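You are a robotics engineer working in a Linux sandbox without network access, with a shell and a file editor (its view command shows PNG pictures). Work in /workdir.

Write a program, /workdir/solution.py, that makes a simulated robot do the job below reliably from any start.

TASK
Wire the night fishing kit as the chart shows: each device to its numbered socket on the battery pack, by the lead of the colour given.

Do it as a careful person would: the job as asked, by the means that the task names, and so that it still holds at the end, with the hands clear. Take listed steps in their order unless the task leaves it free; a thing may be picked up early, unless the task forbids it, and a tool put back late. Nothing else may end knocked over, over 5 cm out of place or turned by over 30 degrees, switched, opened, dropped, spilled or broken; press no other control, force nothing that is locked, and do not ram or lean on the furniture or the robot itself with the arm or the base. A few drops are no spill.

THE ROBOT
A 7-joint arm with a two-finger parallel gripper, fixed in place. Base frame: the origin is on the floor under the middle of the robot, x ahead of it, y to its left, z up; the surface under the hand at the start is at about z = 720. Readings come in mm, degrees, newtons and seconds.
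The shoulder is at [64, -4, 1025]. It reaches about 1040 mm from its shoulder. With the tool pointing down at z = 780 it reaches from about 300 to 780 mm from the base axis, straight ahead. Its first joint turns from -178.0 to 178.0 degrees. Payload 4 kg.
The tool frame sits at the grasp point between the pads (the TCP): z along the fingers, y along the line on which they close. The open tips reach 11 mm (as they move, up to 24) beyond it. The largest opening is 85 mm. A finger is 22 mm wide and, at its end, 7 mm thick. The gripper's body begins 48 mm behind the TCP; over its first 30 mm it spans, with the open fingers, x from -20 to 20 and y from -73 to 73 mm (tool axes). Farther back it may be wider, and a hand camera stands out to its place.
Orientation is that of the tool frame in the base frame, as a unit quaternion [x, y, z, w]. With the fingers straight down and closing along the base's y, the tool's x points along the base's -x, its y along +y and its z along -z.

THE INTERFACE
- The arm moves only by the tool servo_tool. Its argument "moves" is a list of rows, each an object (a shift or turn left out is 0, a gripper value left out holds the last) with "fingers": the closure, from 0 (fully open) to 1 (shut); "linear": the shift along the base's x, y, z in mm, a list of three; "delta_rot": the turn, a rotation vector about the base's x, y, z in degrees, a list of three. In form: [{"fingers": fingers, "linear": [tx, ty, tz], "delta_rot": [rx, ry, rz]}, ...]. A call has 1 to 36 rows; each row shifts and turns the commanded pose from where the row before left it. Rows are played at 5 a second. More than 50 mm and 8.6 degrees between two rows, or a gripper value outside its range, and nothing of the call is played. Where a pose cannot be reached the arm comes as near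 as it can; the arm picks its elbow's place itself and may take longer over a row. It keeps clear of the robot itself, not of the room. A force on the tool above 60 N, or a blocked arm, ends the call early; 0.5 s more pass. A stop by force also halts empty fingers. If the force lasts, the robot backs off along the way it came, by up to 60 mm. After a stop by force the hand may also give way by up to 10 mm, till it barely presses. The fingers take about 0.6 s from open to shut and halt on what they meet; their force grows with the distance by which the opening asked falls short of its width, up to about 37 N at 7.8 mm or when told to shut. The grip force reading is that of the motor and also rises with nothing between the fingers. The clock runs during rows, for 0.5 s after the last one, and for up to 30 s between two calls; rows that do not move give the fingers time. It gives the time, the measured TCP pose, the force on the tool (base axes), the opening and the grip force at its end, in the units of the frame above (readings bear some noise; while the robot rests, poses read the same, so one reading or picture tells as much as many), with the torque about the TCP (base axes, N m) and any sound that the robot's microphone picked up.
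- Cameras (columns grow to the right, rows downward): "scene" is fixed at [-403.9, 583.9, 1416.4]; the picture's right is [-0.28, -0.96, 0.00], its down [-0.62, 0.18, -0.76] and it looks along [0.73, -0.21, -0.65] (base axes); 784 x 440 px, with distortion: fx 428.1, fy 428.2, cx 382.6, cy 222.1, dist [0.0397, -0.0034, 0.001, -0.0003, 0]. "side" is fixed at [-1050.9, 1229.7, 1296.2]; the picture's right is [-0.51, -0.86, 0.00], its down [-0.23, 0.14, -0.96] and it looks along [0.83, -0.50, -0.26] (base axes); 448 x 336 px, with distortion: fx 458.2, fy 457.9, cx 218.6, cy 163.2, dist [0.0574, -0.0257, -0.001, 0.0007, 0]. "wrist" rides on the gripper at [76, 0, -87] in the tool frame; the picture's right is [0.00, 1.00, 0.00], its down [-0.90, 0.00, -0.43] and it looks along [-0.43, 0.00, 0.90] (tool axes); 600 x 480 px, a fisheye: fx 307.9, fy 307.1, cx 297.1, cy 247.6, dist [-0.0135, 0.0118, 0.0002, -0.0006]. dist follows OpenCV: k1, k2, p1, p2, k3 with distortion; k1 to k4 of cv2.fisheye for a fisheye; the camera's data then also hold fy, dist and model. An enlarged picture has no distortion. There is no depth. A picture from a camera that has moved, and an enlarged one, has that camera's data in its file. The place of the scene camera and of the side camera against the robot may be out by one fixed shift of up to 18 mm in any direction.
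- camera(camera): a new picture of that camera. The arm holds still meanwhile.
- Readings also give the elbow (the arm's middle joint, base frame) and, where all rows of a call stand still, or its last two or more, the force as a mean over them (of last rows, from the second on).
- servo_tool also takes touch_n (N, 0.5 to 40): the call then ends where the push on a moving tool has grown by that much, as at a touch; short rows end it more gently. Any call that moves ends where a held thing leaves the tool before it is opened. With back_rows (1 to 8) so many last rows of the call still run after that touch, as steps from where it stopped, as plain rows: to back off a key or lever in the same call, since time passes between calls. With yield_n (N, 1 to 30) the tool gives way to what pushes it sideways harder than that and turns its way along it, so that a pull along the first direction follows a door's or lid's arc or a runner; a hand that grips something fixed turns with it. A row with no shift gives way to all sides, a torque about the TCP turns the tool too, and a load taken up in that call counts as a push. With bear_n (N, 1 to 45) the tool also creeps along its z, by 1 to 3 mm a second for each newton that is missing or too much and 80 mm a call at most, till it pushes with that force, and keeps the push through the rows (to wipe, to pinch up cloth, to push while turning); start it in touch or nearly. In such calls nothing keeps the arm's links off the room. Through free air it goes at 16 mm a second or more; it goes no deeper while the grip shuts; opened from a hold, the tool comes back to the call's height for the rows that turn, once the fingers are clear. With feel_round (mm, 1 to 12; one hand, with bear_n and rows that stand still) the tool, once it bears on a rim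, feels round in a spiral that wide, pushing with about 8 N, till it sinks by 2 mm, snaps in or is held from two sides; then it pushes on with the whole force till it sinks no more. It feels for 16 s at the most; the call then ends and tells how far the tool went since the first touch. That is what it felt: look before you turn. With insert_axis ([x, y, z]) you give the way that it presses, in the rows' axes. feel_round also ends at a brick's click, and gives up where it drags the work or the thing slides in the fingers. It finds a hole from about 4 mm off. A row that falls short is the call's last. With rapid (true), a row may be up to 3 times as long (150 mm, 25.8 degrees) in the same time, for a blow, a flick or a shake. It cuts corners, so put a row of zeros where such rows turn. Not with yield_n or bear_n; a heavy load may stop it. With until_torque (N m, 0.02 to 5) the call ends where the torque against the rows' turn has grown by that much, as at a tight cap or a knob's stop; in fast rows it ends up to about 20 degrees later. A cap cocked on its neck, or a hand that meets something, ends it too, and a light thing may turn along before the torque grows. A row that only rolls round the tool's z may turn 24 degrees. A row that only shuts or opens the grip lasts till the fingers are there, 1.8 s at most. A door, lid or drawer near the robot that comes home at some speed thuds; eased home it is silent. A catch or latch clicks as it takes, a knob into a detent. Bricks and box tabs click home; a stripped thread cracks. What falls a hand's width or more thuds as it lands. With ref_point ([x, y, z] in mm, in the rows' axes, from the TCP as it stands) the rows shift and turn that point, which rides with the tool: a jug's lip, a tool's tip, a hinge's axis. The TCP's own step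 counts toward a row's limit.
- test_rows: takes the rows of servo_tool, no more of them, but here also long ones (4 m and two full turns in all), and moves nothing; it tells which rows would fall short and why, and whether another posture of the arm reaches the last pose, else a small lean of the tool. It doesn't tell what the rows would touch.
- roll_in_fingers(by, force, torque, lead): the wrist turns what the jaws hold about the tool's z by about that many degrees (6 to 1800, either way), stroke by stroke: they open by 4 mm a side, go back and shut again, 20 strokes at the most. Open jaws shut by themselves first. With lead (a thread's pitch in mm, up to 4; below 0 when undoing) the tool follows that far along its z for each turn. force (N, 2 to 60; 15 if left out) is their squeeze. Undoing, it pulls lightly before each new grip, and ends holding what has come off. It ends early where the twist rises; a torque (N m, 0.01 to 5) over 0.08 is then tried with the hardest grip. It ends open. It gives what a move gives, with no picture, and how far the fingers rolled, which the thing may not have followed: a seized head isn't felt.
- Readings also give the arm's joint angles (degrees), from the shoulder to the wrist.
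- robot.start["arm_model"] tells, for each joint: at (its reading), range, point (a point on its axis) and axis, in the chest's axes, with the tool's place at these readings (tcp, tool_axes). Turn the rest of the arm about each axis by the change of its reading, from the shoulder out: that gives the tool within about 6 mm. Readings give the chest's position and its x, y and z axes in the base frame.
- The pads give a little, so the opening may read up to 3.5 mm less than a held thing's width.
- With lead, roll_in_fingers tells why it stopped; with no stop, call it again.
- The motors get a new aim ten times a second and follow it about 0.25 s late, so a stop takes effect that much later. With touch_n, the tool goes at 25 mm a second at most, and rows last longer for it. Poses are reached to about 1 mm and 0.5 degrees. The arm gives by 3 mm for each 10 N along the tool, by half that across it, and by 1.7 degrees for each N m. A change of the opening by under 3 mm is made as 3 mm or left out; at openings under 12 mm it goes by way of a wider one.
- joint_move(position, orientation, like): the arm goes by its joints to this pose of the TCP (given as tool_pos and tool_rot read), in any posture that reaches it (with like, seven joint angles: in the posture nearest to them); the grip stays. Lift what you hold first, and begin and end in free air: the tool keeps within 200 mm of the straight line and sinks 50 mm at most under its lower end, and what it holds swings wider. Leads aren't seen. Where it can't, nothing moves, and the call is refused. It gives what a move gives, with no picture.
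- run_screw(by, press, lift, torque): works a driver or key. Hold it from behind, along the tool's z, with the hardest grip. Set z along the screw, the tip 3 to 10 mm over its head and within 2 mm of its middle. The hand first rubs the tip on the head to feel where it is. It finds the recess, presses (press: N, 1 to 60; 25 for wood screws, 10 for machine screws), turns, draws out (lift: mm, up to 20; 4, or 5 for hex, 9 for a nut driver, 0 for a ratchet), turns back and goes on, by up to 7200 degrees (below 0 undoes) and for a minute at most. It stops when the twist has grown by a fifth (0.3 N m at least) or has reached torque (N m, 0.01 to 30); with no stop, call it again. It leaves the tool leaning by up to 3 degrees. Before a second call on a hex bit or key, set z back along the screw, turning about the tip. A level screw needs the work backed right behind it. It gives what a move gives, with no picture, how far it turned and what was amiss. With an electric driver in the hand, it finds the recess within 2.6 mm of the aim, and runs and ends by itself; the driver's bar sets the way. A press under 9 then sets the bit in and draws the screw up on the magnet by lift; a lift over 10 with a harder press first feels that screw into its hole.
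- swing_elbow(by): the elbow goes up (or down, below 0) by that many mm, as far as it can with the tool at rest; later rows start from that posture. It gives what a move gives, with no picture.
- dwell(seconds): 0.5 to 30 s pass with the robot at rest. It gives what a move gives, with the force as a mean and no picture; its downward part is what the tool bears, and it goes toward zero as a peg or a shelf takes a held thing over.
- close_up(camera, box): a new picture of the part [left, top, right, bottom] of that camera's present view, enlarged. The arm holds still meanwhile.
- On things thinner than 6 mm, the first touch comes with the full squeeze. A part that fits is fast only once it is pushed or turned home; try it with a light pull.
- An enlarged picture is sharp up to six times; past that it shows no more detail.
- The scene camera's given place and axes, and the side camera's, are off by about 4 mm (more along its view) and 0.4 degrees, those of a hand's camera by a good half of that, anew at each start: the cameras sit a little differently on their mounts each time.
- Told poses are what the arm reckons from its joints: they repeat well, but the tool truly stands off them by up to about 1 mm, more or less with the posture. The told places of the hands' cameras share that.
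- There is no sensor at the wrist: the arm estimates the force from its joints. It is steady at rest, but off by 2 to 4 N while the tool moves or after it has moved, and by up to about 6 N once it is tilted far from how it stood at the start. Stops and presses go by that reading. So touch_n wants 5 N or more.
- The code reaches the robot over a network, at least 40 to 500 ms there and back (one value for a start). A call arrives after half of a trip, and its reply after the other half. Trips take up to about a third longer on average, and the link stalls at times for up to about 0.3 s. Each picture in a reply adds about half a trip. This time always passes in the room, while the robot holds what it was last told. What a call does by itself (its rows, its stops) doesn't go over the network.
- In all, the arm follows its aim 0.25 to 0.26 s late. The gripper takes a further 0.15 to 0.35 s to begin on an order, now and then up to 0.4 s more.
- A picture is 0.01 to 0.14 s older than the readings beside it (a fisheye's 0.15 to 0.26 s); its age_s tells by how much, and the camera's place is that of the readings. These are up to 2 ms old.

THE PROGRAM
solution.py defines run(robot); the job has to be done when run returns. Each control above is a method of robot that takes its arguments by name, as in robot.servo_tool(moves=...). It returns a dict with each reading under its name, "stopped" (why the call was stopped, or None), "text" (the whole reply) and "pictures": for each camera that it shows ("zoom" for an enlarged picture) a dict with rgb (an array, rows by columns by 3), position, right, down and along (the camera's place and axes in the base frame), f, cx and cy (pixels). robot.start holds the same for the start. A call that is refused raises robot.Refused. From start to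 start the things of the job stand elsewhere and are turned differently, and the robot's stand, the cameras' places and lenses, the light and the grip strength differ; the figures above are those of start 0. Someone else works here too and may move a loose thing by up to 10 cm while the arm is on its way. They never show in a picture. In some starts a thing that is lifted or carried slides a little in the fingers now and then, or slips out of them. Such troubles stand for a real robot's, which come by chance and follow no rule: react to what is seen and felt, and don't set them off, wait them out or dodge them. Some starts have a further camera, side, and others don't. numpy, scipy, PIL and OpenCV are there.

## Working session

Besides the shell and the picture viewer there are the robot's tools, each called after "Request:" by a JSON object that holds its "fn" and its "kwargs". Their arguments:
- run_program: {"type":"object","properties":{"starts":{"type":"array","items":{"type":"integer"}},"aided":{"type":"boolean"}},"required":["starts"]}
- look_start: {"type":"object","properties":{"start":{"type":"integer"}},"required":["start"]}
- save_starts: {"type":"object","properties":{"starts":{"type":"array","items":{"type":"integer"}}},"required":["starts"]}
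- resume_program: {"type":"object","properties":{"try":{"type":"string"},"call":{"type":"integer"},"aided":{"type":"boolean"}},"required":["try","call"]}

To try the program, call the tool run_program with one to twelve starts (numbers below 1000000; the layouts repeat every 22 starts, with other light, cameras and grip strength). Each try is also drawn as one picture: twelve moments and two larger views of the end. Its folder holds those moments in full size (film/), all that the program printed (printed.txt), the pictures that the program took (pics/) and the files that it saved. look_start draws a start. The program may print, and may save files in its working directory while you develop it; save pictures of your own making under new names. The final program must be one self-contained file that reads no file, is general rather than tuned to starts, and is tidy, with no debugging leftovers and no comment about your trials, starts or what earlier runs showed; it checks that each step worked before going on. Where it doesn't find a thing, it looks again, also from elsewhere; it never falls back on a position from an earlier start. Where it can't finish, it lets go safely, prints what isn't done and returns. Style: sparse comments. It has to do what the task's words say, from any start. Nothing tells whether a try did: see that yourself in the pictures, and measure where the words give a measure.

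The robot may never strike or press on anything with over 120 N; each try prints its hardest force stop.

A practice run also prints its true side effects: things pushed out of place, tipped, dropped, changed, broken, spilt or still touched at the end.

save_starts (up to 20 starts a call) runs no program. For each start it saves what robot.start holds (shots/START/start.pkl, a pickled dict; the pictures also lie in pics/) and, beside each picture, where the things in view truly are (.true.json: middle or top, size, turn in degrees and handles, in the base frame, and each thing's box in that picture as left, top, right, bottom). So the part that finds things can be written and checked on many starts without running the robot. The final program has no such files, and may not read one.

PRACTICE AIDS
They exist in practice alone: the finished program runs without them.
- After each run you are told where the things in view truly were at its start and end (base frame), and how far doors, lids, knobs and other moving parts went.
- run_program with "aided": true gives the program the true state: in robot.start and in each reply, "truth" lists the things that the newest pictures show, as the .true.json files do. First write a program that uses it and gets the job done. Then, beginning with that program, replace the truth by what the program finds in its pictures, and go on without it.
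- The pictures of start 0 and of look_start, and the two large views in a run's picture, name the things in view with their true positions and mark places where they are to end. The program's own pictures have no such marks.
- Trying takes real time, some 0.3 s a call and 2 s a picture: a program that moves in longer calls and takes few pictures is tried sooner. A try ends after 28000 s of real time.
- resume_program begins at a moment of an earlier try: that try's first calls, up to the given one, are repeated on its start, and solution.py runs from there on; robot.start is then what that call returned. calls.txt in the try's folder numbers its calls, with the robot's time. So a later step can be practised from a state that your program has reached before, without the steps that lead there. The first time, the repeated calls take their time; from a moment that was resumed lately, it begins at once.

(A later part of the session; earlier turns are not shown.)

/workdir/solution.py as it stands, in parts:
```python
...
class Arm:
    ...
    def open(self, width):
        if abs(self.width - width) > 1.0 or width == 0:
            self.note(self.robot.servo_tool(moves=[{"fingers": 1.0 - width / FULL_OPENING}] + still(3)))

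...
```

```bash
cd /workdir && sed -n 950,1422p solution.py
```

```text
        """The best grip on a lying plug, or None where something is in the fingers' way."""
        foreign, hanging = plan.foreign(plug.colour), self.hanging(plan, plug.colour)
        others = [p for p in self.loose if p.colour != plug.colour or np.linalg.norm(p.centre - plug.centre) > 12]
        raised = plug.centre[2] - LYING
        options = []
        for along, width in itertools.product((-3, 0, -6, -9, -12), (25, 21, 18)):
            point = plug.points([along, 0, 0])
            if plan.at(foreign, footprint(point, plug.yaw, (-12, 13), (0.5, 5))).sum() > 8:
                continue
            if plan.at(hanging, footprint(point, plug.yaw, (-22, 15), (0.5, width / 2 + 5))).sum() > 8:
                continue
            room = footprint(point, plug.yaw, (-12, 13), (7.5, width / 2 + 8.5))
            if plan.at(plan.bench, room).min() == 0 or any(other.contains(room).any() for other in others):
                continue
            own = plan.at(plan.maps[plug.colour], room) * (abs(plug.local(room)[..., 1]) > 12)
            crowded = (plan.at(foreign, room) + own).sum() > 4
            floor = BENCH + max(raised + 1.2, 5.0 * crowded)
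            cost = 2 * abs(along + 3) + 2 * (25 - width) + 40 * (floor > BENCH + raised + 2.5)
            options.append((cost, point, floor, width))
        front = footprint(plug.centre, plug.yaw, (0, HALF_BODY + BARREL + 6), (4.5, 12))
        overhung = plan.at(hanging, front).sum() > 8
        grips = []
        for (cost, point, floor, width), (turn, lean, extra) in itertools.product(options, LEANS):
            tilt = lean + plug.pitch * np.cos(np.radians(turn))
            position = grip_position(point, floor, tool_frame(plug.yaw + turn, tilt))
            grips.append(Grip(position, plug.yaw + turn, tilt, width, cost + extra, turn == 0 and lean > 5, overhung))
        grips.sort(key=lambda grip: grip.cost)
        return next((g for g in grips if self.hand_fits(g.position, g.yaw, g.tilt, g.width)), None)

    def socket_for(self, plug):
        """The socket that a loose plug is to go in, and whether it would pass its lead's other end on the way."""
        u = self.board.u
        sockets = sorted((s for c, s in self.open_sockets() if c == plug.colour), key=lambda s: s @ u)
        if len(sockets) == 1:
            return sockets[0], False
        twin = next((p.centre for p in self.loose if p.colour == plug.colour and p is not plug), plug.run[-1])
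        side = np.sign((plug.centre - twin) @ u)
        socket = sockets[int(side > 0)]
        return socket, side * (socket - twin) @ u < 20

    def cut_off(self, plug, ends):
        """Whether the bow of a lead between these ends parts the plug from its socket."""
        return self.behind_bow(ends, plug.centre) and not self.behind_bow(ends, self.socket_for(plug)[0])

    def trapped(self, plug):
        """Whether the plug could only get to its socket by winding its cable round another lead."""
        return any(self.cut_off(plug, ends) and self.plan.covered(plug, colour)
                   for colour, ends in self.bows().items())

    def leads_passed(self, plug, u):
        """The other leads that are plugged in between a plug and that place along the board."""
        low, high = sorted((self.board.local(plug.centre)[0], u))
        return [colour for colour in COLOURS if colour != plug.colour
                and any(low < self.board.local(socket)[0] < high for socket in self.anchors(colour))]

    def drags(self, plug, socket):
        """Whether the way to the socket would hook the plug's cable round another lead's loose end."""
        return any(len(self.anchors(colour)) == 1 and self.plan.covered(plug, colour)
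                   for colour in self.leads_passed(plug, self.board.local(socket)[0]))

    def next_move(self):
        """The easiest thing to do next: a lead, its plug if that is seen, and a socket unless it must be freed first.

        Passing a lead's other end twists the cable into a loop, and leaving a bow over a plug traps it.
        """
        moves = []
        for colour in self.sockets:
            plugs = [p for p in self.loose if p.colour == colour]
            patient, handicap = self.patient(colour), 150 * self.setbacks[colour]
            if len(plugs) < self.seated[colour].count(False):
                moves.append((handicap + 2200, colour, None, None))
            for plug in plugs:
                grip = self.plan_grip(plug, self.plan)
                socket, passing = self.socket_for(plug)
                cost = handicap + np.linalg.norm(socket - plug.centre) + passing * (3000 if patient else 1000)
                if grip is None or self.failures[colour] >= 3 or (patient and self.trapped(plug)):
                    moves.append((cost + 2000, colour, plug, None))
                    continue
                cost += 3 * grip.cost + 150 * sum(self.plan.covered(plug, other) for other in COLOURS)
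                cost += 1200 * self.drags(plug, socket)
                if self.anchors(colour):
                    ends = self.sockets[colour]
                    cost += sum(300 * self.behind_bow(ends, p.centre) + 700 * self.cut_off(p, ends)
                                for p in self.loose if p is not plug)
                moves.append((cost, colour, plug, socket))
        return min(moves, key=lambda move: move[0])[1:]

    def look_down(self, point):
        self.arm.go(point * [1, 1, 0] + 63 * self.board.n + ABOVE_KIT * UP, self.board.yaw, -8, step=45)
        return self.arm.zoom_at(point, 55)

    def inspect(self, plug):
        """Looks at a plug from straight above, then from where the hand will come down. Gives it and its grip."""
        arm, board = self.arm, self.board
        top = self.look_down(plug.centre)
        plug = fit_plug(plug, [top], [5, 5, 0.3, 1, 1, 10])
        if plug.quality < 0.5:
            raise Trouble("the plug is no longer where it was")
        u, n, _ = board.local(plug.centre).round()
        plan = Plan([top], board, (u - 55, u + 55), (n - 55, n + 55))
        grip = self.plan_grip(plug, plan)
        if grip is None:
            raise HemmedIn("the plug is hemmed in")
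        arm.open(grip.width + 8)
        sideways = heading(grip.yaw + 90)
        aside = grip.position + (HOVER + 30) * UP - 55 * sideways * np.copysign(1, sideways @ board.n)
        arm.go(np.array([*aside[:2], ABOVE_KIT]), grip.yaw, grip.tilt)
        arm.go(aside, grip.yaw, grip.tilt)
        pair = [arm.zoom_at(plug.centre, 35)]
        arm.go(grip.position + HOVER * UP, grip.yaw, grip.tilt, step=20)
        pair.append(arm.zoom_at(plug.centre, 35))
        sight = (top.position - plug.centre) / (top.position - plug.centre)[2]
        fits = [fit_plug(Plug(plug.colour, plug.centre + lift * sight, plug.rotation), pair, [5, 5, 6, 3, 8, 10])
                for lift in (0, 7, 14, 22)]
        plug = max(fits, key=lambda fit: fit.quality)
        if plug.centre[2] < LYING + 3.3 and -8 < plug.pitch < 3:
            flat = level_plug(plug.colour, [*plug.centre[:2], LYING], plug.yaw)
            plug = fit_plug(flat, pair[1:], [3, 3, 0.1, 0.5, 0.5, 3])
        final = self.plan_grip(plug, plan)
        if plug.quality < 0.45 or final is None or abs(wrap(final.yaw - grip.yaw)) > 30:
            raise Trouble("the plug is not as it looked from above")
        return plug, final

    def take(self, grip):
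        arm = self.arm
        arm.open(grip.width)
        arm.go(grip.position + 16 * UP, grip.yaw, grip.tilt, step=12, touch=10, within=0.9)
        arm.move(grip.position, grip.yaw, grip.tilt, step=4, touch=7, within=1.0)
        if arm.position[2] > grip.position[2] + 4.5:
            raise Trouble("the fingers met something on the way down")
        arm.shut()

    def pick(self, plug, grip):
        arm = self.arm
        self.take(grip)
        if not self.holds_plug():
            raise Trouble("the fingers did not close on the plug alone")
        centre = arm.local(plug.centre) * [1, 0, 1]
        axis = unit(arm.rotation.inv().apply(plug.axis) * [1, 0, 1])
        side = np.array([0, -np.sign(axis[0]), 0])
        self.held = Plug(plug.colour, centre, Rotation.from_matrix(np.column_stack([axis, side, np.cross(axis, side)])))
        self.check_hold([2, 0.3, 0.7, 0.5, 3, 0.5], tolerance=4.0, ends=min)

    def holds_plug(self):
        return 2 * HALF_WIDTH - 3.5 < self.arm.width < 2 * HALF_WIDTH + 2

    def in_hand(self):
        arm, held = self.arm, self.held
        return Plug(held.colour, arm.world(held.centre), arm.rotation * held.rotation)

    def check_hold(self, spread=(3, 0.3, 3, 0.5, 4, 0.5), tolerance=3.0, ends=np.mean):
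        """Measures how the plug sits between the pads now; one picture can only tell a small slide."""
        arm, expected = self.arm, self.in_hand()
        if not self.holds_plug():
            raise Trouble("the plug slipped out of the fingers")
        view = arm.zoom_at(expected.centre, 32)
        plug = fit_plug(expected, [view], spread, ends=ends)
        slide = np.linalg.norm(plug.centre - expected.centre)
        top = grid(plug.points([0, 0, HALF_WIDTH]), plug.axis, plug.left, np.arange(-11, 12), np.arange(-5, 6))
        caught = max(view.sample(view.map(c), top).mean() for c in COLOURS if c != plug.colour)
        if caught > 0.12:
            raise Trouble("another lead is caught between the fingers")
        if plug.quality < 0.35 or slide > tolerance or abs(plug.pitch - expected.pitch) > 2.5 * tolerance:
            raise Trouble("the plug has shifted in the fingers")
        self.held = Plug(plug.colour, arm.local(plug.centre), arm.rotation.inv() * plug.rotation)

    def steer(self, centre, yaw, touch=14, **how):
        """Brings the held plug to that place, level and pointing along yaw."""
        axis = self.held.axis
        if axis[0] > 0:
            yaw, axis = yaw + 180, -axis
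        tilt = np.degrees(np.arctan2(axis[2], -axis[0]))
        arrived = self.arm.move(centre - tool_frame(yaw, tilt).apply(self.held.centre), yaw, tilt, touch=touch, **how)
        if not self.holds_plug():
            raise Trouble("the plug slipped out of the fingers")
        return arrived

    def carry(self, u, n):
        """Takes the held plug low over the bench, round the outside of the leads that are already in."""
        board, plug = self.board, self.in_hand()
        start_u, start_n, _ = board.local(plug.centre)
        turn, way = wrap(plug.yaw - board.yaw), np.sign(u - start_u)
        passed = self.leads_passed(plug, u)
        route = [(start_u, start_n, turn)]
        if abs(u - start_u) > (140 if passed else 230) and not self.fenced_in(plug.centre):
            line = -BOW - 20 if self.anchors(plug.colour) else TOW_LINE
            route += [(start_u + 70 * way, line, -30 * way), (u - 60 * way, line, -30 * way)]
        elif abs(turn) > 45 and start_n > -130 and not self.fenced_in(plug.centre):
            route.append((start_u, -130, turn))
        if abs(turn) > 45:
            route.append((u, -110, 0))
        for way_u, way_n, way_turn in route + [(u, n, 0)]:
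            if not self.steer(board.world(way_u, way_n, CARRYING), board.yaw + way_turn, step=20):
                raise Trouble("the lead caught on something")

    def push(self, socket, spiral):
        """Enters the held plug, feeling for the mouth if need be, and presses it home. Tells whether it snapped."""
        arm, ahead, snaps = self.arm, self.board.n, self.arm.snaps

        def enters(moves, **how):
            arm.note(self.robot.servo_tool(moves=moves, **how))
            return (socket - self.in_hand().centre) @ ahead < HALF_BODY + BARREL - 3.5

        forward = [{"linear": (1.5 * ahead).tolist()}] * 16
        entered = enters(forward, touch_n=8)
        if not entered and enters(still(8), bear_n=10, feel_round=spiral, insert_axis=ahead.tolist()):
            # A cocked plug jams, so level it first.
            lever = HALF_BODY + BARREL / 2
            entered = True
            self.steer(self.in_hand().points([lever, 0, 0]) - lever * ahead, self.board.yaw, touch=None)
        if entered:
            enters(forward, touch_n=PRESS)
        for _ in range(8):
            if arm.force @ ahead > -9:
                break
            enters([{"linear": (-1.5 * ahead).tolist()}] + still(1))
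        return arm.snaps > snaps

    def insert(self, socket):
        arm, board = self.arm, self.board
        before = socket - (HALF_BODY + BARREL + 7) * board.n
        self.carry(board.local(socket)[0], -50)
        self.check_hold()
        if not self.steer(np.array([*before[:2], CARRYING]), board.yaw):
            raise Trouble("the way to the socket is blocked")
        for spiral in (4, 7):
            if not self.steer(before, board.yaw, step=8):
                raise Trouble("the way to the socket is blocked")
            self.check_hold()
            self.steer(before + 2 * board.n, board.yaw, step=8, within=0.8)
            if self.push(socket, spiral):
                return
            arm.move(arm.position - (BARREL + 8) * board.n, step=6)
        raise Trouble("the plug did not go into its socket")

    def release(self, width=25):
        arm = self.arm
        arm.open(width)
        self.held = None
        arm.move(arm.world([0, 0, -45]), step=15)

    def put_down(self):
        """Lays the held plug on a clear part of the bench, or where it is if it has not been lifted."""
        arm, board, plug = self.arm, self.board, self.in_hand()
        if plug.centre[2] > LYING + 25:
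            u, n, _ = board.local(plug.centre)
            spot = self.free_spot(plug.colour, plug.centre)
            if self.steer(board.world(u, min(n, -60), CARRYING), plug.yaw, step=15):
                self.steer(np.array([*spot[:2], CARRYING]), board.yaw, step=20)
        floor = grip_position(arm.position, BENCH + 1.2, arm.rotation)[2]
        drop = min(arm.position[2] - floor, self.in_hand().centre[2] - LYING)
        arm.move(arm.position - drop * UP, step=6, touch=7)
        self.release()

    def let_go(self):
        if self.held is not None and self.holds_plug():
            try:
                self.put_down()
                return
            except Trouble:
                pass
        self.release(max(self.arm.width + 8, 25) if self.arm.width < 40 else self.arm.width)

    def freedom(self, colour):
        """A score for each spot of the bench as a place to leave a part of that lead."""
        plan = self.plan
        taken = (plan.foreign(colour) > 0.5) | (plan.bench == 0) | self.fenced_in(plan.points)
        clearance, depth = (cv2.distanceTransform(mask.astype(np.uint8), cv2.DIST_L2, 3) for mask in (~taken, taken))
        score = np.minimum(clearance, 40) - depth
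        u, n, _ = np.moveaxis(self.board.local(plan.points), -1, 0)
        score -= 2 * np.maximum(abs(n + 175) - 60, 0) + np.maximum(abs(u) - 330, 0)
        for socket in self.anchors(colour):
            score -= np.maximum(np.linalg.norm(plan.points - socket, axis=-1) - 0.8 * CABLE, 0)
        return score

    def free_spot(self, colour, near):
        score = self.freedom(colour) - 0.1 * np.linalg.norm(self.plan.points - near, axis=-1)
        return self.plan.points[np.unravel_index(score.argmax(), score.shape)]

    def connect(self, plug, socket):
        plug, grip = self.inspect(plug)
        self.pick(plug, grip)
        if grip.overhung:
            self.steer(plug.centre + 3 * UP - 40 * heading(plug.yaw), plug.yaw, step=10, touch=8)
        if grip.direct:
            self.insert(socket)
            self.release()
            self.pulls[plug.colour] = self.failures[plug.colour] = 0
        else:
            self.steer(np.array([*self.in_hand().centre[:2], CARRYING]), plug.yaw, step=20)
            self.put_down()

    def run_from(self, colour, plug):
        """A cable's run from the plug that is to be freed, and how much cable lies before each point of it."""
        others = [seat(colour, socket, self.board) for socket in self.anchors(colour)]
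        others += [p for p in self.loose if p.colour == colour and p is not plug]
        if plug and (self.pulls[colour] % 3 or not others):
            return plug.run, PACE * np.arange(len(plug.run))
        if not others:
            raise Trouble(f"the {colour} lead cannot be followed")
        run = self.plan.follow(others[0])
        return run[::-1], CABLE - PACE * np.arange(len(run))[::-1]

    def cable_grip(self, colour, run, i):
        """A grip on that point of a cable's run, or None where something is in the fingers' way."""
        plan, point = self.plan, run[i] + (BENCH + CABLE_RADIUS - LYING) * UP
        easiest = self.board.yaw + WRIST_MIDDLE
        yaw = easiest + wrap(2 * (yaw_of(run[i + 4] - run[i - 4]) - easiest)) / 2
        position, foreign = grip_position(point, BENCH + 0.6, tool_frame(yaw, 0)), plan.foreign(colour)
        for width, along, cost in ((22, 13, 0), (16, 12, 15), (13, 10, 40)):
            room, beside = (footprint(point, yaw, (-along, along + 1), (inner, width / 2 + 8)) for inner in (0.5, 6.5))
            clutter = plan.at(foreign, room).sum() + plan.at(plan.maps[colour], beside).sum()
            if clutter < 4 and plan.at(plan.bench, room).min() > 0 and self.hand_fits(position, yaw, 0, width):
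                return Grip(position, yaw, 0, width, cost)
        return None

    def line_up(self, colour, grip):
        """Centres a grip on its cable from straight above, where a raised one also shows in its true place."""
        point, across = np.array([*grip.position[:2], BENCH + CABLE_RADIUS]), heading(grip.yaw + 90)
        view, offsets = self.look_down(point), np.arange(-20.0, 20.1, 0.5)
        strip = view.sample(view.map(colour), grid(point, across, heading(grip.yaw), offsets, np.arange(-6, 7)))
        score = cv2.blur(strip, (11, 1)).mean(0) - 0.01 * abs(offsets)
        if score.max() < 0.25:
            raise Trouble("the cable is no longer where it was")
        grip.position = grip.position + offsets[score.argmax()] * across

    def plan_pull(self, colour, plug):
        """A grip on the cable, where to take it so that the plug trails into the open, and how high; or None."""
        plan, (run, lengths) = self.plan, self.run_from(colour, plug)
        head = run[0] + unit(run[0] - run[:6][-1]) * (lengths[0] + 30)
        freedom, pulls = self.freedom(colour).astype(np.float32), []
        near_others = cv2.dilate(plan.foreign(colour), cv2.getStructuringElement(cv2.MORPH_ELLIPSE, (25, 25)))
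        covered = plan.at(plan.foreign(colour) - plan.maps[colour], run) > 0.2
        shifts = np.array([far * heading(yaw) for far in range(40, 200, 20) for yaw in range(0, 360, 10)])
        over_edge = plan.at(plan.bench, run - 20 * self.board.n).min() == 0
        if over_edge and not self.anchors(colour):
            shifts = shifts[shifts @ self.board.n > 0]
        for i in range(8, len(run) - 4, 5):
            grip = self.cable_grip(colour, run, i)
            if grip is None or (self.anchors(colour) and lengths[i] > CABLE - HANGING):
                continue
            ends, frame, rise = run[i] + shifts, tool_frame(grip.yaw, 0), grip.position - run[i]
            allowed = (plan.at(plan.bench, ends + 15 * unit(shifts)) > 0) & (plan.at(near_others, ends) < 0.5)
            allowed &= [np.allclose(self.arm.in_reach(end + rise, frame), end + rise) for end in ends]
            for socket in self.anchors(colour):
                tail = socket - (2 * HALF_BODY + RELIEF) * self.board.n
                allowed &= np.linalg.norm(ends - tail, axis=-1) < CABLE - lengths[i] - 35
            crossing = plan.at(near_others, run[i] + np.linspace(0.1, 1, 20)[:, None, None] * shifts).max(0) > 0.5
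            tow = np.minimum(np.linalg.norm(head - ends, axis=-1, keepdims=True), lengths[i] + 40)
            score = plan.at(freedom, ends + unit(head - ends) * tow) + 0.3 * plan.at(freedom, ends) - 25 * crossing
            score -= 0.06 * np.linalg.norm(shifts, axis=-1) + 0.1 * lengths[i] + 100 * covered[i:i + 30].any()
            score -= grip.cost
            if allowed.any():
                best = np.flatnonzero(allowed)[score[allowed].argmax()]
                pulls.append((score[best], grip, ends[best] + rise, HOVER if crossing[best] else 10))
        return max(pulls, key=lambda pull: pull[0])[1:] if pulls else None

    def untangle(self, colour, plug):
        """Draws a plug that is hidden, hemmed in or trapped out into the open by its cable."""
        arm = self.arm
        self.pulls[colour] += 1
        pull = self.plan_pull(colour, plug)
        if self.anchors(colour) and self.pulls[colour] > MOST_PULLS * (1 if pull is None else 2):
            self.tow_clear(colour)
            return
        if pull is None:
            raise Trouble(f"the {colour} lead cannot be got hold of")
        grip, end, lift = pull
        self.line_up(colour, grip)
        arm.open(grip.width)
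        arm.go(np.array([*grip.position[:2], ABOVE_KIT]), grip.yaw, grip.tilt)
        arm.go(grip.position + HOVER * UP)
        self.take(grip)
        if not 0.8 < arm.width < 2 * CABLE_RADIUS + 2:
            raise Trouble("the fingers missed the cable")
        if arm.move(grip.position + lift * UP, step=8, touch=10):
            arm.move(end + lift * UP, step=15, touch=10)
        arm.move(np.array([*arm.position[:2], end[2] + 4]), step=6, touch=7)
        self.release()

    def tow_clear(self, colour):
        """The last resort: unplugs a lead's seated end again and tows the whole lead clear of the others."""
        board, socket = self.board, self.anchors(colour)[0]
        u = board.local(socket)[0]
        far_end = self.plan.follow(seat(colour, socket, board))[-1]
        way = np.copysign(1, u - board.local(far_end)[0])
        self.take_seated(colour, socket, 0.0)
        if not self.steer(self.in_hand().centre - (BARREL + 10) * board.n, board.yaw, step=4, touch=PRESS + 8):
            raise Trouble("the plug did not come out of its socket")
        self.seated[colour], self.pulls[colour] = [False, False], 0
        for way_u, way_n, turn in ((u, -50, 0), (u + 70 * way, TOW_LINE, -45), (u + 170 * way, TOW_LINE, -45)):
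            place = board.world(np.clip(way_u, -400, 400), way_n, CARRYING)
            if not self.steer(place, board.yaw + turn * way, step=15, touch=10):
                break
        self.put_down()

    def confirm(self):
        """Looks closely at every plug and presses home one that stands out. Tells whether all were in."""
        seats = [(colour, socket) for colour, sockets in self.sockets.items() for socket in sockets]
        for colour, socket in sorted(seats, key=lambda s: -self.side() * s[1] @ self.board.u):
            gap = self.close_gap(colour, socket)
            if gap is None or gap > 2.5:
                self.setbacks[colour] += 1
                self.take_seated(colour, socket, gap or 0.0)
                self.push(socket, 1)
                self.release()
                return False
        return True

    def take_seated(self, colour, socket, gap):
        plug = seat(colour, socket - gap * self.board.n, self.board)
        frame = tool_frame(plug.yaw, 10)
        grip = Grip(grip_position(plug.points([-4, 0, 0]), plug.centre[2] - HALF_WIDTH, frame), plug.yaw, 10, 25, 0)
        self.arm.open(grip.width)
        self.arm.go(grip.position + HOVER * UP, grip.yaw, grip.tilt)
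        self.pick(plug, grip)

    def advance(self):
        """Looks the bench over and makes one move. Tells whether the wiring is done."""
        self.survey(offset=(0, 35, -35, 70, -70)[sum(self.setbacks.values()) % 5])
        if not self.open_sockets():
            return self.confirm()
        colour, plug, socket = self.next_move()
        try:
            if socket is None:
                self.failures[colour] = 0
                self.untangle(colour, plug)
                self.setbacks[colour] += 1
            else:
                self.connect(plug, socket)
        except self.mishaps as trouble:
            self.setbacks[colour] += 1
            self.failures[colour] += (socket is not None) * (3 if isinstance(trouble, HemmedIn) else 1)
            raise
        return False

    def wire(self):
        for _ in range(MOST_MOVES):
            try:
                if self.advance():
                    return
            except self.mishaps:
                self.let_go()
        raise Trouble("too many tries")

    def withdraw(self):
        try:
            if self.held is not None:
                self.let_go()
            self.rise()
        except self.mishaps:
            print("The hand could not be raised clear of the kit.")

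    def unfinished(self):
        if not self.sockets:
            return "no lead is plugged in"
        colours = sorted({colour for colour, _ in self.open_sockets()})
        if not colours:
            return "a plug may not be fully home"
        return f"an end of these leads is still loose: {', '.join(colours)}"


def run(robot):
    job = Job(robot)
    try:
        job.find_kit()
        job.read_wiring()
        job.wire()
        print("All four leads are plugged in as the chart shows.")
    except job.mishaps as trouble:
        print(f"Not done ({trouble}): {job.unfinished()}.")
    finally:
        job.withdraw()
```

```bash
cd /workdir && python3 -m pyflakes solution.py 2>&1 | head; python3 - <<'E'
import ast,re
src=open('solution.py').read()
t=ast.parse(src)
names=[]
for n in ast.walk(t):
    if isinstance(n,(ast.FunctionDef,ast.ClassDef)): names.append(n.name)
for n in t.body:
    if isinstance(n,ast.Assign):
        for x in n.targets:
            if isinstance(x,ast.Name): names.append(x.id)
for n in names:
    if len(re.findall(r'\b'+n+r'\b',src))<2: print('unused',n)
print('open(' , [l for l in src.splitlines() if re.search(r'(?<![\.\w])open\(',l)])
print([l for l in src.splitlines() if 'print(' in l])
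print([l for l in src.splitlines() if '#' in l])
E
cp solution.py dev/final_candidate1.py; md5sum solution.py
```

```text
python3.13: No module named pyflakes
open( ['    def open(self, width):']
['def footprint(centre, yaw, along, across):', '            if plan.at(foreign, footprint(point, plug.yaw, (-12, 13), (0.5, 5))).sum() > 8:', '            if plan.at(hanging, footprint(point, plug.yaw, (-22, 15), (0.5, width / 2 + 5))).sum() > 8:', '            room = footprint(point, plug.yaw, (-12, 13), (7.5, width / 2 + 8.5))', '        front = footprint(plug.centre, plug.yaw, (0, HALF_BODY + BARREL + 6), (4.5, 12))', '            room, beside = (footprint(point, yaw, (-along, along + 1), (inner, width / 2 + 8)) for inner in (0.5, 6.5))', '            print("The hand could not be raised clear of the kit.")', '        print("All four leads are plugged in as the chart shows.")', '        print(f"Not done ({trouble}): {job.unfinished()}.")']
["        # The bench's seams glint as thin white lines.", '            # A cocked plug jams, so level it first.']
4b33ab5f7ab1a936e09607fbb5fac52f  solution.py
```

Request:
{"fn": "run_program", "kwargs": {"starts": [4402,4407,4408,4409,4410,4412,4414,4415,4416,4417,4419,4420]}}

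```text
start 4402: the program ran to its end; ended at 677 s after 358 calls; force stops 0; side effects: none; picture: runs/027_start4402/film.png
truly, at the start (base frame, mm): blue lead middle [357.0, 395.0, 723.0]; blue plug middle [371.0, 523.0, 726.0], turned -40.0 degrees; blue plug middle [484.0, 428.0, 726.0], turned -43.0 degrees; red lead middle [511.0, 111.0, 723.0]; red plug middle [490.0, 238.0, 726.0], turned -24.0 degrees; red plug middle [621.0, 178.0, 726.0], turned -24.0 degrees; green lead middle [138.0, 614.0, 723.0]; green plug middle [109.0, 739.0, 726.0], turned -21.0 degrees; green plug middle [243.0, 688.0, 726.0], turned -21.0 degrees; white lead middle [433.0, 350.0, 724.0]; white plug middle [464.0, 476.0, 726.0], turned -48.0 degrees; white plug middle [560.0, 368.0, 726.0], turned -48.0 degrees
truly, at the end (base frame, mm): blue lead middle [309.0, 567.0, 746.0]; blue plug middle [280.0, 718.0, 770.0], turned -45.0 degrees; blue plug middle [462.0, 536.0, 770.0], turned -45.0 degrees; red lead middle [376.0, 491.0, 744.0]; red plug middle [359.0, 639.0, 770.0], turned -45.0 degrees; red plug middle [524.0, 474.0, 769.0], turned -45.0 degrees; green lead middle [447.0, 420.0, 747.0]; green plug middle [431.0, 567.0, 770.0], turned -45.0 degrees; green plug middle [594.0, 404.0, 770.0], turned -45.0 degrees; white lead middle [521.0, 354.0, 743.0]; white plug middle [493.0, 504.0, 769.0], turned -45.0 degrees; white plug middle [672.0, 326.0, 770.0], turned -45.0 degrees; scrap tray middle [240.0, 933.0, 732.0], turned -45.0 degrees; rusty gear middle [-71.0, 806.0, 729.0], turned -45.0 degrees; brass gear middle [148.0, 1025.0, 729.0], turned -45.0 degrees
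All four leads are plugged in as the chart shows.

start 4407: the program ran to its end; ended at 710 s after 359 calls; force stops 0; side effects: none; picture: runs/027_start4407/film.png
truly, at the start (base frame, mm): blue lead middle [351.0, 167.0, 723.0]; blue plug middle [469.0, 221.0, 726.0], turned -99.0 degrees; blue plug middle [445.0, 79.0, 726.0], turned -99.0 degrees; red lead middle [309.0, -178.0, 723.0]; red plug middle [435.0, -148.0, 726.0], turned -110.0 degrees; red plug middle [385.0, -283.0, 726.0], turned -110.0 degrees; green lead middle [440.0, 482.0, 723.0]; green plug middle [569.0, 482.0, 726.0], turned -124.0 degrees; green plug middle [488.0, 363.0, 726.0], turned -124.0 degrees; white lead middle [330.0, 94.0, 724.0]; white plug middle [453.0, 134.0, 726.0], turned -106.0 degrees; white plug middle [413.0, -5.0, 726.0], turned -106.0 degrees
truly, at the end (base frame, mm): blue lead middle [468.0, 232.0, 748.0]; blue plug middle [556.0, 360.0, 770.0], turned -90.0 degrees; blue plug middle [556.0, 102.0, 770.0], turned -90.0 degrees; red lead middle [464.0, 131.0, 744.0]; red plug middle [556.0, 248.0, 770.0], turned -90.0 degrees; red plug middle [556.0, 14.0, 770.0], turned -90.0 degrees; green lead middle [462.0, 30.0, 748.0]; green plug middle [556.0, 146.0, 770.0], turned -90.0 degrees; green plug middle [556.0, -85.0, 770.0], turned -90.0 degrees; white lead middle [468.0, -68.0, 745.0]; white plug middle [556.0, 58.0, 770.0], turned -90.0 degrees; white plug middle [556.0, -195.0, 770.0], turned -90.0 degrees; scrap tray middle [680.0, 540.0, 732.0], turned -90.0 degrees; brass gear middle [680.0, 670.0, 729.0], turned -90.0 degrees; rusty gear middle [370.0, 670.0, 729.0], turned -90.0 degrees
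All four leads are plugged in as the chart shows.

start 4408: the program ran to its end; ended at 803 s after 346 calls; force stops 0; side effects: none; picture: runs/027_start4408/film.png
truly, at the start (base frame, mm): blue lead middle [379.0, 137.0, 724.0]; blue plug middle [508.0, 130.0, 726.0], turned -127.0 degrees; blue plug middle [421.0, 15.0, 726.0], turned -127.0 degrees; red lead middle [391.0, -216.0, 723.0]; red plug middle [497.0, -142.0, 726.0], turned -89.0 degrees; red plug middle [499.0, -286.0, 726.0], turned -89.0 degrees; green lead middle [361.0, 340.0, 723.0]; green plug middle [490.0, 340.0, 726.0], turned -124.0 degrees; green plug middle [411.0, 220.0, 726.0], turned -124.0 degrees; white lead middle [338.0, 1.0, 723.0]; white plug middle [432.0, 90.0, 726.0], turned -81.0 degrees; white plug middle [456.0, -52.0, 726.0], turned -81.0 degrees
truly, at the end (base frame, mm): blue lead middle [471.0, 231.0, 743.0]; blue plug middle [556.0, 360.0, 770.0], turned -90.0 degrees; blue plug middle [556.0, 102.0, 770.0], turned -90.0 degrees; red lead middle [468.0, 133.0, 743.0]; red plug middle [556.0, 248.0, 770.0], turned -90.0 degrees; red plug middle [556.0, 14.0, 770.0], turned -90.0 degrees; green lead middle [463.0, 30.0, 744.0]; green plug middle [556.0, 146.0, 770.0], turned -90.0 degrees; green plug middle [556.0, -85.0, 770.0], turned -90.0 degrees; white lead middle [466.0, -69.0, 750.0]; white plug middle [556.0, 58.0, 770.0], turned -90.0 degrees; white plug middle [556.0, -195.0, 770.0], turned -90.0 degrees
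All four leads are plugged in as the chart shows.

start 4409: the program ran to its end; ended at 685 s after 348 calls; force stops 0; side effects: none; picture: runs/027_start4409/film.png
truly, at the start (base frame, mm): blue lead middle [393.0, 98.0, 723.0]; blue plug middle [501.0, 170.0, 726.0], turned -90.0 degrees; blue plug middle [501.0, 26.0, 726.0], turned -90.0 degrees; red lead middle [391.0, -327.0, 723.0]; red plug middle [446.0, -210.0, 726.0], turned -59.0 degrees; red plug middle [520.0, -333.0, 726.0], turned -59.0 degrees; green lead middle [347.0, 360.0, 723.0]; green plug middle [470.0, 398.0, 726.0], turned -107.0 degrees; green plug middle [428.0, 260.0, 726.0], turned -107.0 degrees; white lead middle [350.0, 17.0, 724.0]; white plug middle [452.0, 97.0, 726.0], turned -86.0 degrees; white plug middle [461.0, -47.0, 726.0], turned -86.0 degrees
truly, at the end (base frame, mm): blue lead middle [469.0, 182.0, 746.0]; blue plug middle [556.0, 310.0, 770.0], turned -90.0 degrees; blue plug middle [556.0, 52.0, 770.0], turned -90.0 degrees; red lead middle [462.0, 81.0, 747.0]; red plug middle [556.0, 198.0, 770.0], turned -90.0 degrees; red plug middle [556.0, -36.0, 770.0], turned -90.0 degrees; green lead middle [462.0, -26.0, 744.0]; green plug middle [555.0, 95.0, 770.0], turned -87.0 degrees; green plug middle [555.0, -134.0, 770.0], turned -93.0 degrees; white lead middle [467.0, -113.0, 745.0]; white plug middle [556.0, 8.0, 770.0], turned -90.0 degrees; white plug middle [556.0, -245.0, 770.0], turned -90.0 degrees
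All four leads are plugged in as the chart shows.

start 4410: the program ran to its end; ended at 596 s after 319 calls; force stops 0; side effects: none; picture: runs/027_start4410/film.png
truly, at the start (base frame, mm): blue lead middle [213.0, 390.0, 724.0]; blue plug middle [222.0, 518.0, 726.0], turned -38.0 degrees; blue plug middle [336.0, 430.0, 726.0], turned -38.0 degrees; red lead middle [497.0, 175.0, 723.0]; red plug middle [455.0, 297.0, 726.0], turned -15.0 degrees; red plug middle [594.0, 260.0, 726.0], turned -15.0 degrees; green lead middle [-24.0, 628.0, 723.0]; green plug middle [21.0, 749.0, 726.0], turned -54.0 degrees; green plug middle [105.0, 632.0, 726.0], turned -54.0 degrees; white lead middle [293.0, 388.0, 723.0]; white plug middle [332.0, 511.0, 726.0], turned -52.0 degrees; white plug middle [421.0, 398.0, 726.0], turned -52.0 degrees
truly, at the end (base frame, mm): blue lead middle [203.0, 602.0, 746.0]; blue plug middle [174.0, 753.0, 770.0], turned -45.0 degrees; blue plug middle [356.0, 571.0, 770.0], turned -45.0 degrees; red lead middle [270.0, 526.0, 748.0]; red plug middle [253.0, 674.0, 770.0], turned -45.0 degrees; red plug middle [418.0, 509.0, 770.0], turned -45.0 degrees; green lead middle [341.0, 455.0, 746.0]; green plug middle [325.0, 602.0, 770.0], turned -45.0 degrees; green plug middle [488.0, 439.0, 770.0], turned -45.0 degrees; white lead middle [414.0, 389.0, 746.0]; white plug middle [387.0, 540.0, 770.0], turned -45.0 degrees; white plug middle [566.0, 361.0, 770.0], turned -45.0 degrees; wiring chart middle [588.0, 748.0, 853.0], turned -44.0 degrees
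All four leads are plugged in as the chart shows.

start 4412: the program ran to its end; ended at 708 s after 346 calls; force stops 0; side effects: none; picture: runs/027_start4412/film.png
truly, at the start (base frame, mm): blue lead middle [182.0, 485.0, 724.0]; blue plug middle [202.0, 612.0, 726.0], turned -43.0 degrees; blue plug middle [307.0, 514.0, 726.0], turned -43.0 degrees; red lead middle [377.0, 296.0, 723.0]; red plug middle [419.0, 418.0, 726.0], turned -53.0 degrees; red plug middle [506.0, 303.0, 726.0], turned -53.0 degrees; green lead middle [-10.0, 558.0, 723.0]; green plug middle [18.0, 684.0, 726.0], turned -47.0 degrees; green plug middle [117.0, 579.0, 726.0], turned -47.0 degrees; white lead middle [273.0, 435.0, 723.0]; white plug middle [272.0, 563.0, 726.0], turned -34.0 degrees; white plug middle [392.0, 484.0, 726.0], turned -33.0 degrees
truly, at the end (base frame, mm): blue lead middle [206.0, 601.0, 744.0]; blue plug middle [174.0, 753.0, 770.0], turned -44.0 degrees; blue plug middle [356.0, 571.0, 770.0], turned -45.0 degrees; red lead middle [274.0, 530.0, 743.0]; red plug middle [253.0, 674.0, 770.0], turned -45.0 degrees; red plug middle [418.0, 509.0, 770.0], turned -45.0 degrees; green lead middle [341.0, 454.0, 748.0]; green plug middle [325.0, 602.0, 770.0], turned -45.0 degrees; green plug middle [488.0, 439.0, 770.0], turned -45.0 degrees; white lead middle [413.0, 387.0, 750.0]; white plug middle [387.0, 540.0, 770.0], turned -45.0 degrees; white plug middle [566.0, 361.0, 770.0], turned -45.0 degrees; wiring chart middle [577.0, 755.0, 853.0], turned -45.0 degrees
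All four leads are plugged in as the chart shows.

start 4414: the program ran to its end; ended at 732 s after 317 calls; force stops 0; side effects: none; picture: runs/027_start4414/film.png
truly, at the start (base frame, mm): blue lead middle [346.0, 207.0, 723.0]; blue plug middle [458.0, 270.0, 726.0], turned -95.0 degrees; blue plug middle [446.0, 126.0, 726.0], turned -95.0 degrees; red lead middle [379.0, -197.0, 723.0]; red plug middle [486.0, -125.0, 726.0], turned -90.0 degrees; red plug middle [487.0, -269.0, 726.0], turned -90.0 degrees; green lead middle [436.0, 529.0, 723.0]; green plug middle [557.0, 572.0, 726.0], turned -105.0 degrees; green plug middle [521.0, 433.0, 726.0], turned -104.0 degrees; white lead middle [395.0, 47.0, 723.0]; white plug middle [514.0, 97.0, 726.0], turned -101.0 degrees; white plug middle [486.0, -44.0, 726.0], turned -101.0 degrees
truly, at the end (base frame, mm): blue lead middle [469.0, 282.0, 746.0]; blue plug middle [556.0, 410.0, 770.0], turned -90.0 degrees; blue plug middle [556.0, 152.0, 770.0], turned -90.0 degrees; red lead middle [463.0, 182.0, 745.0]; red plug middle [556.0, 298.0, 770.0], turned -90.0 degrees; red plug middle [556.0, 64.0, 770.0], turned -90.0 degrees; green lead middle [462.0, 81.0, 747.0]; green plug middle [556.0, 196.0, 770.0], turned -90.0 degrees; green plug middle [556.0, -35.0, 769.0], turned -90.0 degrees; white lead middle [468.0, -18.0, 745.0]; white plug middle [556.0, 108.0, 770.0], turned -90.0 degrees; white plug middle [556.0, -145.0, 770.0], turned -90.0 degrees; scrap tray middle [680.0, 590.0, 732.0], turned -90.0 degrees; brass gear middle [680.0, 720.0, 729.0], turned -90.0 degrees; rusty gear middle [370.0, 720.0, 729.0], turned -90.0 degrees
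All four leads are plugged in as the chart shows.

start 4415: the program ran to its end; ended at 669 s after 339 calls; force stops 0; side effects: none; picture: runs/027_start4415/film.png
truly, at the start (base frame, mm): blue lead middle [115.0, 453.0, 723.0]; blue plug middle [165.0, 572.0, 726.0], turned -57.0 degrees; blue plug middle [244.0, 451.0, 726.0], turned -57.0 degrees; red lead middle [332.0, 187.0, 723.0]; red plug middle [333.0, 322.0, 727.0], turned -31.0 degrees; red plug middle [458.0, 225.0, 726.0], turned -40.0 degrees; green lead middle [-27.0, 581.0, 723.0]; green plug middle [-4.0, 708.0, 726.0], turned -45.0 degrees; green plug middle [99.0, 607.0, 726.0], turned -45.0 degrees; white lead middle [283.0, 343.0, 723.0]; white plug middle [370.0, 437.0, 726.0], turned -77.0 degrees; white plug middle [404.0, 297.0, 726.0], turned -75.0 degrees
truly, at the end (base frame, mm): blue lead middle [168.0, 566.0, 746.0]; blue plug middle [138.0, 718.0, 770.0], turned -45.0 degrees; blue plug middle [321.0, 536.0, 770.0], turned -45.0 degrees; red lead middle [234.0, 491.0, 747.0]; red plug middle [218.0, 639.0, 770.0], turned -45.0 degrees; red plug middle [383.0, 474.0, 770.0], turned -45.0 degrees; green lead middle [306.0, 420.0, 745.0]; green plug middle [290.0, 567.0, 770.0], turned -45.0 degrees; green plug middle [453.0, 404.0, 770.0], turned -45.0 degrees; white lead middle [382.0, 350.0, 744.0]; white plug middle [352.0, 504.0, 770.0], turned -42.0 degrees; white plug middle [531.0, 326.0, 770.0], turned -45.0 degrees
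All four leads are plugged in as the chart shows.

start 4416: the program ran to its end; ended at 723 s after 368 calls; force stops 0; side effects: none; picture: runs/027_start4416/film.png
truly, at the start (base frame, mm): blue lead middle [373.0, 151.0, 723.0]; blue plug middle [480.0, 222.0, 726.0], turned -90.0 degrees; blue plug middle [480.0, 78.0, 726.0], turned -90.0 degrees; red lead middle [334.0, -87.0, 723.0]; red plug middle [452.0, -34.0, 726.0], turned -100.0 degrees; red plug middle [427.0, -176.0, 726.0], turned -100.0 degrees; green lead middle [320.0, 306.0, 723.0]; green plug middle [443.0, 347.0, 726.0], turned -105.0 degrees; green plug middle [404.0, 208.0, 727.0], turned -106.0 degrees; white lead middle [397.0, 126.0, 724.0]; white plug middle [516.0, 178.0, 726.0], turned -101.0 degrees; white plug middle [490.0, 36.0, 726.0], turned -101.0 degrees
truly, at the end (base frame, mm): blue lead middle [471.0, 235.0, 748.0]; blue plug middle [556.0, 360.0, 770.0], turned -90.0 degrees; blue plug middle [556.0, 102.0, 770.0], turned -90.0 degrees; red lead middle [464.0, 130.0, 746.0]; red plug middle [556.0, 248.0, 770.0], turned -90.0 degrees; red plug middle [556.0, 14.0, 770.0], turned -90.0 degrees; green lead middle [462.0, 30.0, 748.0]; green plug middle [556.0, 146.0, 770.0], turned -90.0 degrees; green plug middle [556.0, -85.0, 770.0], turned -90.0 degrees; white lead middle [467.0, -69.0, 746.0]; white plug middle [556.0, 58.0, 770.0], turned -90.0 degrees; white plug middle [556.0, -195.0, 770.0], turned -90.0 degrees; scrap tray middle [680.0, 540.0, 732.0], turned -90.0 degrees; brass gear middle [680.0, 670.0, 729.0], turned -90.0 degrees; rusty gear middle [370.0, 670.0, 729.0], turned -90.0 degrees; wiring chart middle [848.0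, 113.0, 853.0], turned -89.0 degrees
All four leads are plugged in as the chart shows.

start 4417: the program ran to its end; ended at 848 s after 350 calls; force stops 0; side effects: none; picture: runs/027_start4417/film.png
truly, at the start (base frame, mm): blue lead middle [314.0, 357.0, 723.0]; blue plug middle [289.0, 484.0, 726.0], turned -23.0 degrees; blue plug middle [422.0, 428.0, 726.0], turned -23.0 degrees; red lead middle [507.0, 155.0, 723.0]; red plug middle [482.0, 282.0, 726.0], turned -23.0 degrees; red plug middle [615.0, 226.0, 726.0], turned -23.0 degrees; green lead middle [99.0, 585.0, 723.0]; green plug middle [189.0, 678.0, 726.0], turned -78.0 degrees; green plug middle [219.0, 537.0, 726.0], turned -78.0 degrees; white lead middle [384.0, 298.0, 724.0]; white plug middle [342.0, 420.0, 726.0], turned -14.0 degrees; white plug middle [481.0, 383.0, 726.0], turned -15.0 degrees
truly, at the end (base frame, mm): blue lead middle [241.0, 562.0, 749.0]; blue plug middle [209.0, 718.0, 770.0], turned -43.0 degrees; blue plug middle [392.0, 536.0, 770.0], turned -45.0 degrees; red lead middle [306.0, 492.0, 744.0]; red plug middle [288.0, 639.0, 770.0], turned -45.0 degrees; red plug middle [454.0, 473.0, 769.0], turned -45.0 degrees; green lead middle [376.0, 419.0, 747.0]; green plug middle [360.0, 567.0, 770.0], turned -45.0 degrees; green plug middle [524.0, 404.0, 770.0], turned -45.0 degrees; white lead middle [450.0, 354.0, 744.0]; white plug middle [423.0, 505.0, 769.0], turned -45.0 degrees; white plug middle [602.0, 326.0, 770.0], turned -45.0 degrees; scrap tray middle [170.0, 933.0, 732.0], turned -45.0 degrees; brass gear middle [78.0, 1025.0, 729.0], turned -45.0 degrees; rusty gear middle [-141.0, 806.0, 729.0], turned -45.0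 degrees
All four leads are plugged in as the chart shows.

start 4419: the program ran to its end; ended at 859 s after 366 calls; force stops 0; side effects: none; picture: runs/027_start4419/film.png
truly, at the start (base frame, mm): blue lead middle [371.0, 148.0, 724.0]; blue plug middle [427.0, 263.0, 727.0], turned -63.0 degrees; blue plug middle [503.0, 137.0, 726.0], turned -63.0 degrees; red lead middle [405.0, -265.0, 723.0]; red plug middle [518.0, -204.0, 726.0], turned -96.0 degrees; red plug middle [504.0, -347.0, 726.0], turned -96.0 degrees; green lead middle [398.0, 276.0, 723.0]; green plug middle [512.0, 336.0, 726.0], turned -96.0 degrees; green plug middle [497.0, 193.0, 726.0], turned -96.0 degrees; white lead middle [338.0, -15.0, 723.0]; white plug middle [438.0, 60.0, 726.0], turned -86.0 degrees; white plug middle [451.0, -65.0, 726.0], turned -83.0 degrees
truly, at the end (base frame, mm): blue lead middle [469.0, 231.0, 746.0]; blue plug middle [556.0, 360.0, 770.0], turned -90.0 degrees; blue plug middle [556.0, 102.0, 770.0], turned -90.0 degrees; red lead middle [464.0, 131.0, 745.0]; red plug middle [556.0, 248.0, 770.0], turned -90.0 degrees; red plug middle [556.0, 14.0, 770.0], turned -90.0 degrees; green lead middle [463.0, 30.0, 747.0]; green plug middle [556.0, 146.0, 770.0], turned -90.0 degrees; green plug middle [556.0, -85.0, 770.0], turned -90.0 degrees; white lead middle [469.0, -68.0, 745.0]; white plug middle [556.0, 58.0, 770.0], turned -90.0 degrees; white plug middle [556.0, -195.0, 770.0], turned -90.0 degrees; scrap tray middle [680.0, 540.0, 732.0], turned -90.0 degrees; rusty gear middle [370.0, 670.0, 729.0], turned -90.0 degrees; brass gear middle [680.0, 670.0, 729.0], turned -90.0 degrees; wiring chart middle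 [854.0, 114.0, 853.0], turned -90.0 degrees
All four leads are plugged in as the chart shows.

start 4420: the program ran to its end; ended at 734 s after 370 calls; force stops 0; side effects: none; picture: runs/027_start4420/film.png
truly, at the start (base frame, mm): blue lead middle [413.0, 73.0, 723.0]; blue plug middle [520.0, 145.0, 726.0], turned -90.0 degrees; blue plug middle [521.0, 1.0, 726.0], turned -90.0 degrees; red lead middle [409.0, -136.0, 724.0]; red plug middle [513.0, -58.0, 726.0], turned -87.0 degrees; red plug middle [520.0, -202.0, 726.0], turned -87.0 degrees; green lead middle [386.0, 361.0, 723.0]; green plug middle [487.0, 442.0, 726.0], turned -85.0 degrees; green plug middle [499.0, 299.0, 726.0], turned -85.0 degrees; white lead middle [391.0, -36.0, 724.0]; white plug middle [497.0, 37.0, 726.0], turned -89.0 degrees; white plug middle [498.0, -107.0, 726.0], turned -89.0 degrees
truly, at the end (base frame, mm): blue lead middle [467.0, 231.0, 751.0]; blue plug middle [556.0, 360.0, 770.0], turned -89.0 degrees; blue plug middle [556.0, 102.0, 770.0], turned -90.0 degrees; red lead middle [462.0, 132.0, 751.0]; red plug middle [556.0, 248.0, 770.0], turned -90.0 degrees; red plug middle [556.0, 14.0, 770.0], turned -90.0 degrees; green lead middle [466.0, 34.0, 743.0]; green plug middle [555.0, 146.0, 770.0], turned -90.0 degrees; green plug middle [556.0, -85.0, 770.0], turned -90.0 degrees; white lead middle [469.0, -67.0, 743.0]; white plug middle [556.0, 58.0, 770.0], turned -90.0 degrees; white plug middle [556.0, -195.0, 770.0], turned -90.0 degrees; wiring chart middle [848.0, 44.0, 853.0], turned -91.0 degrees
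All four leads are plugged in as the chart shows.
```

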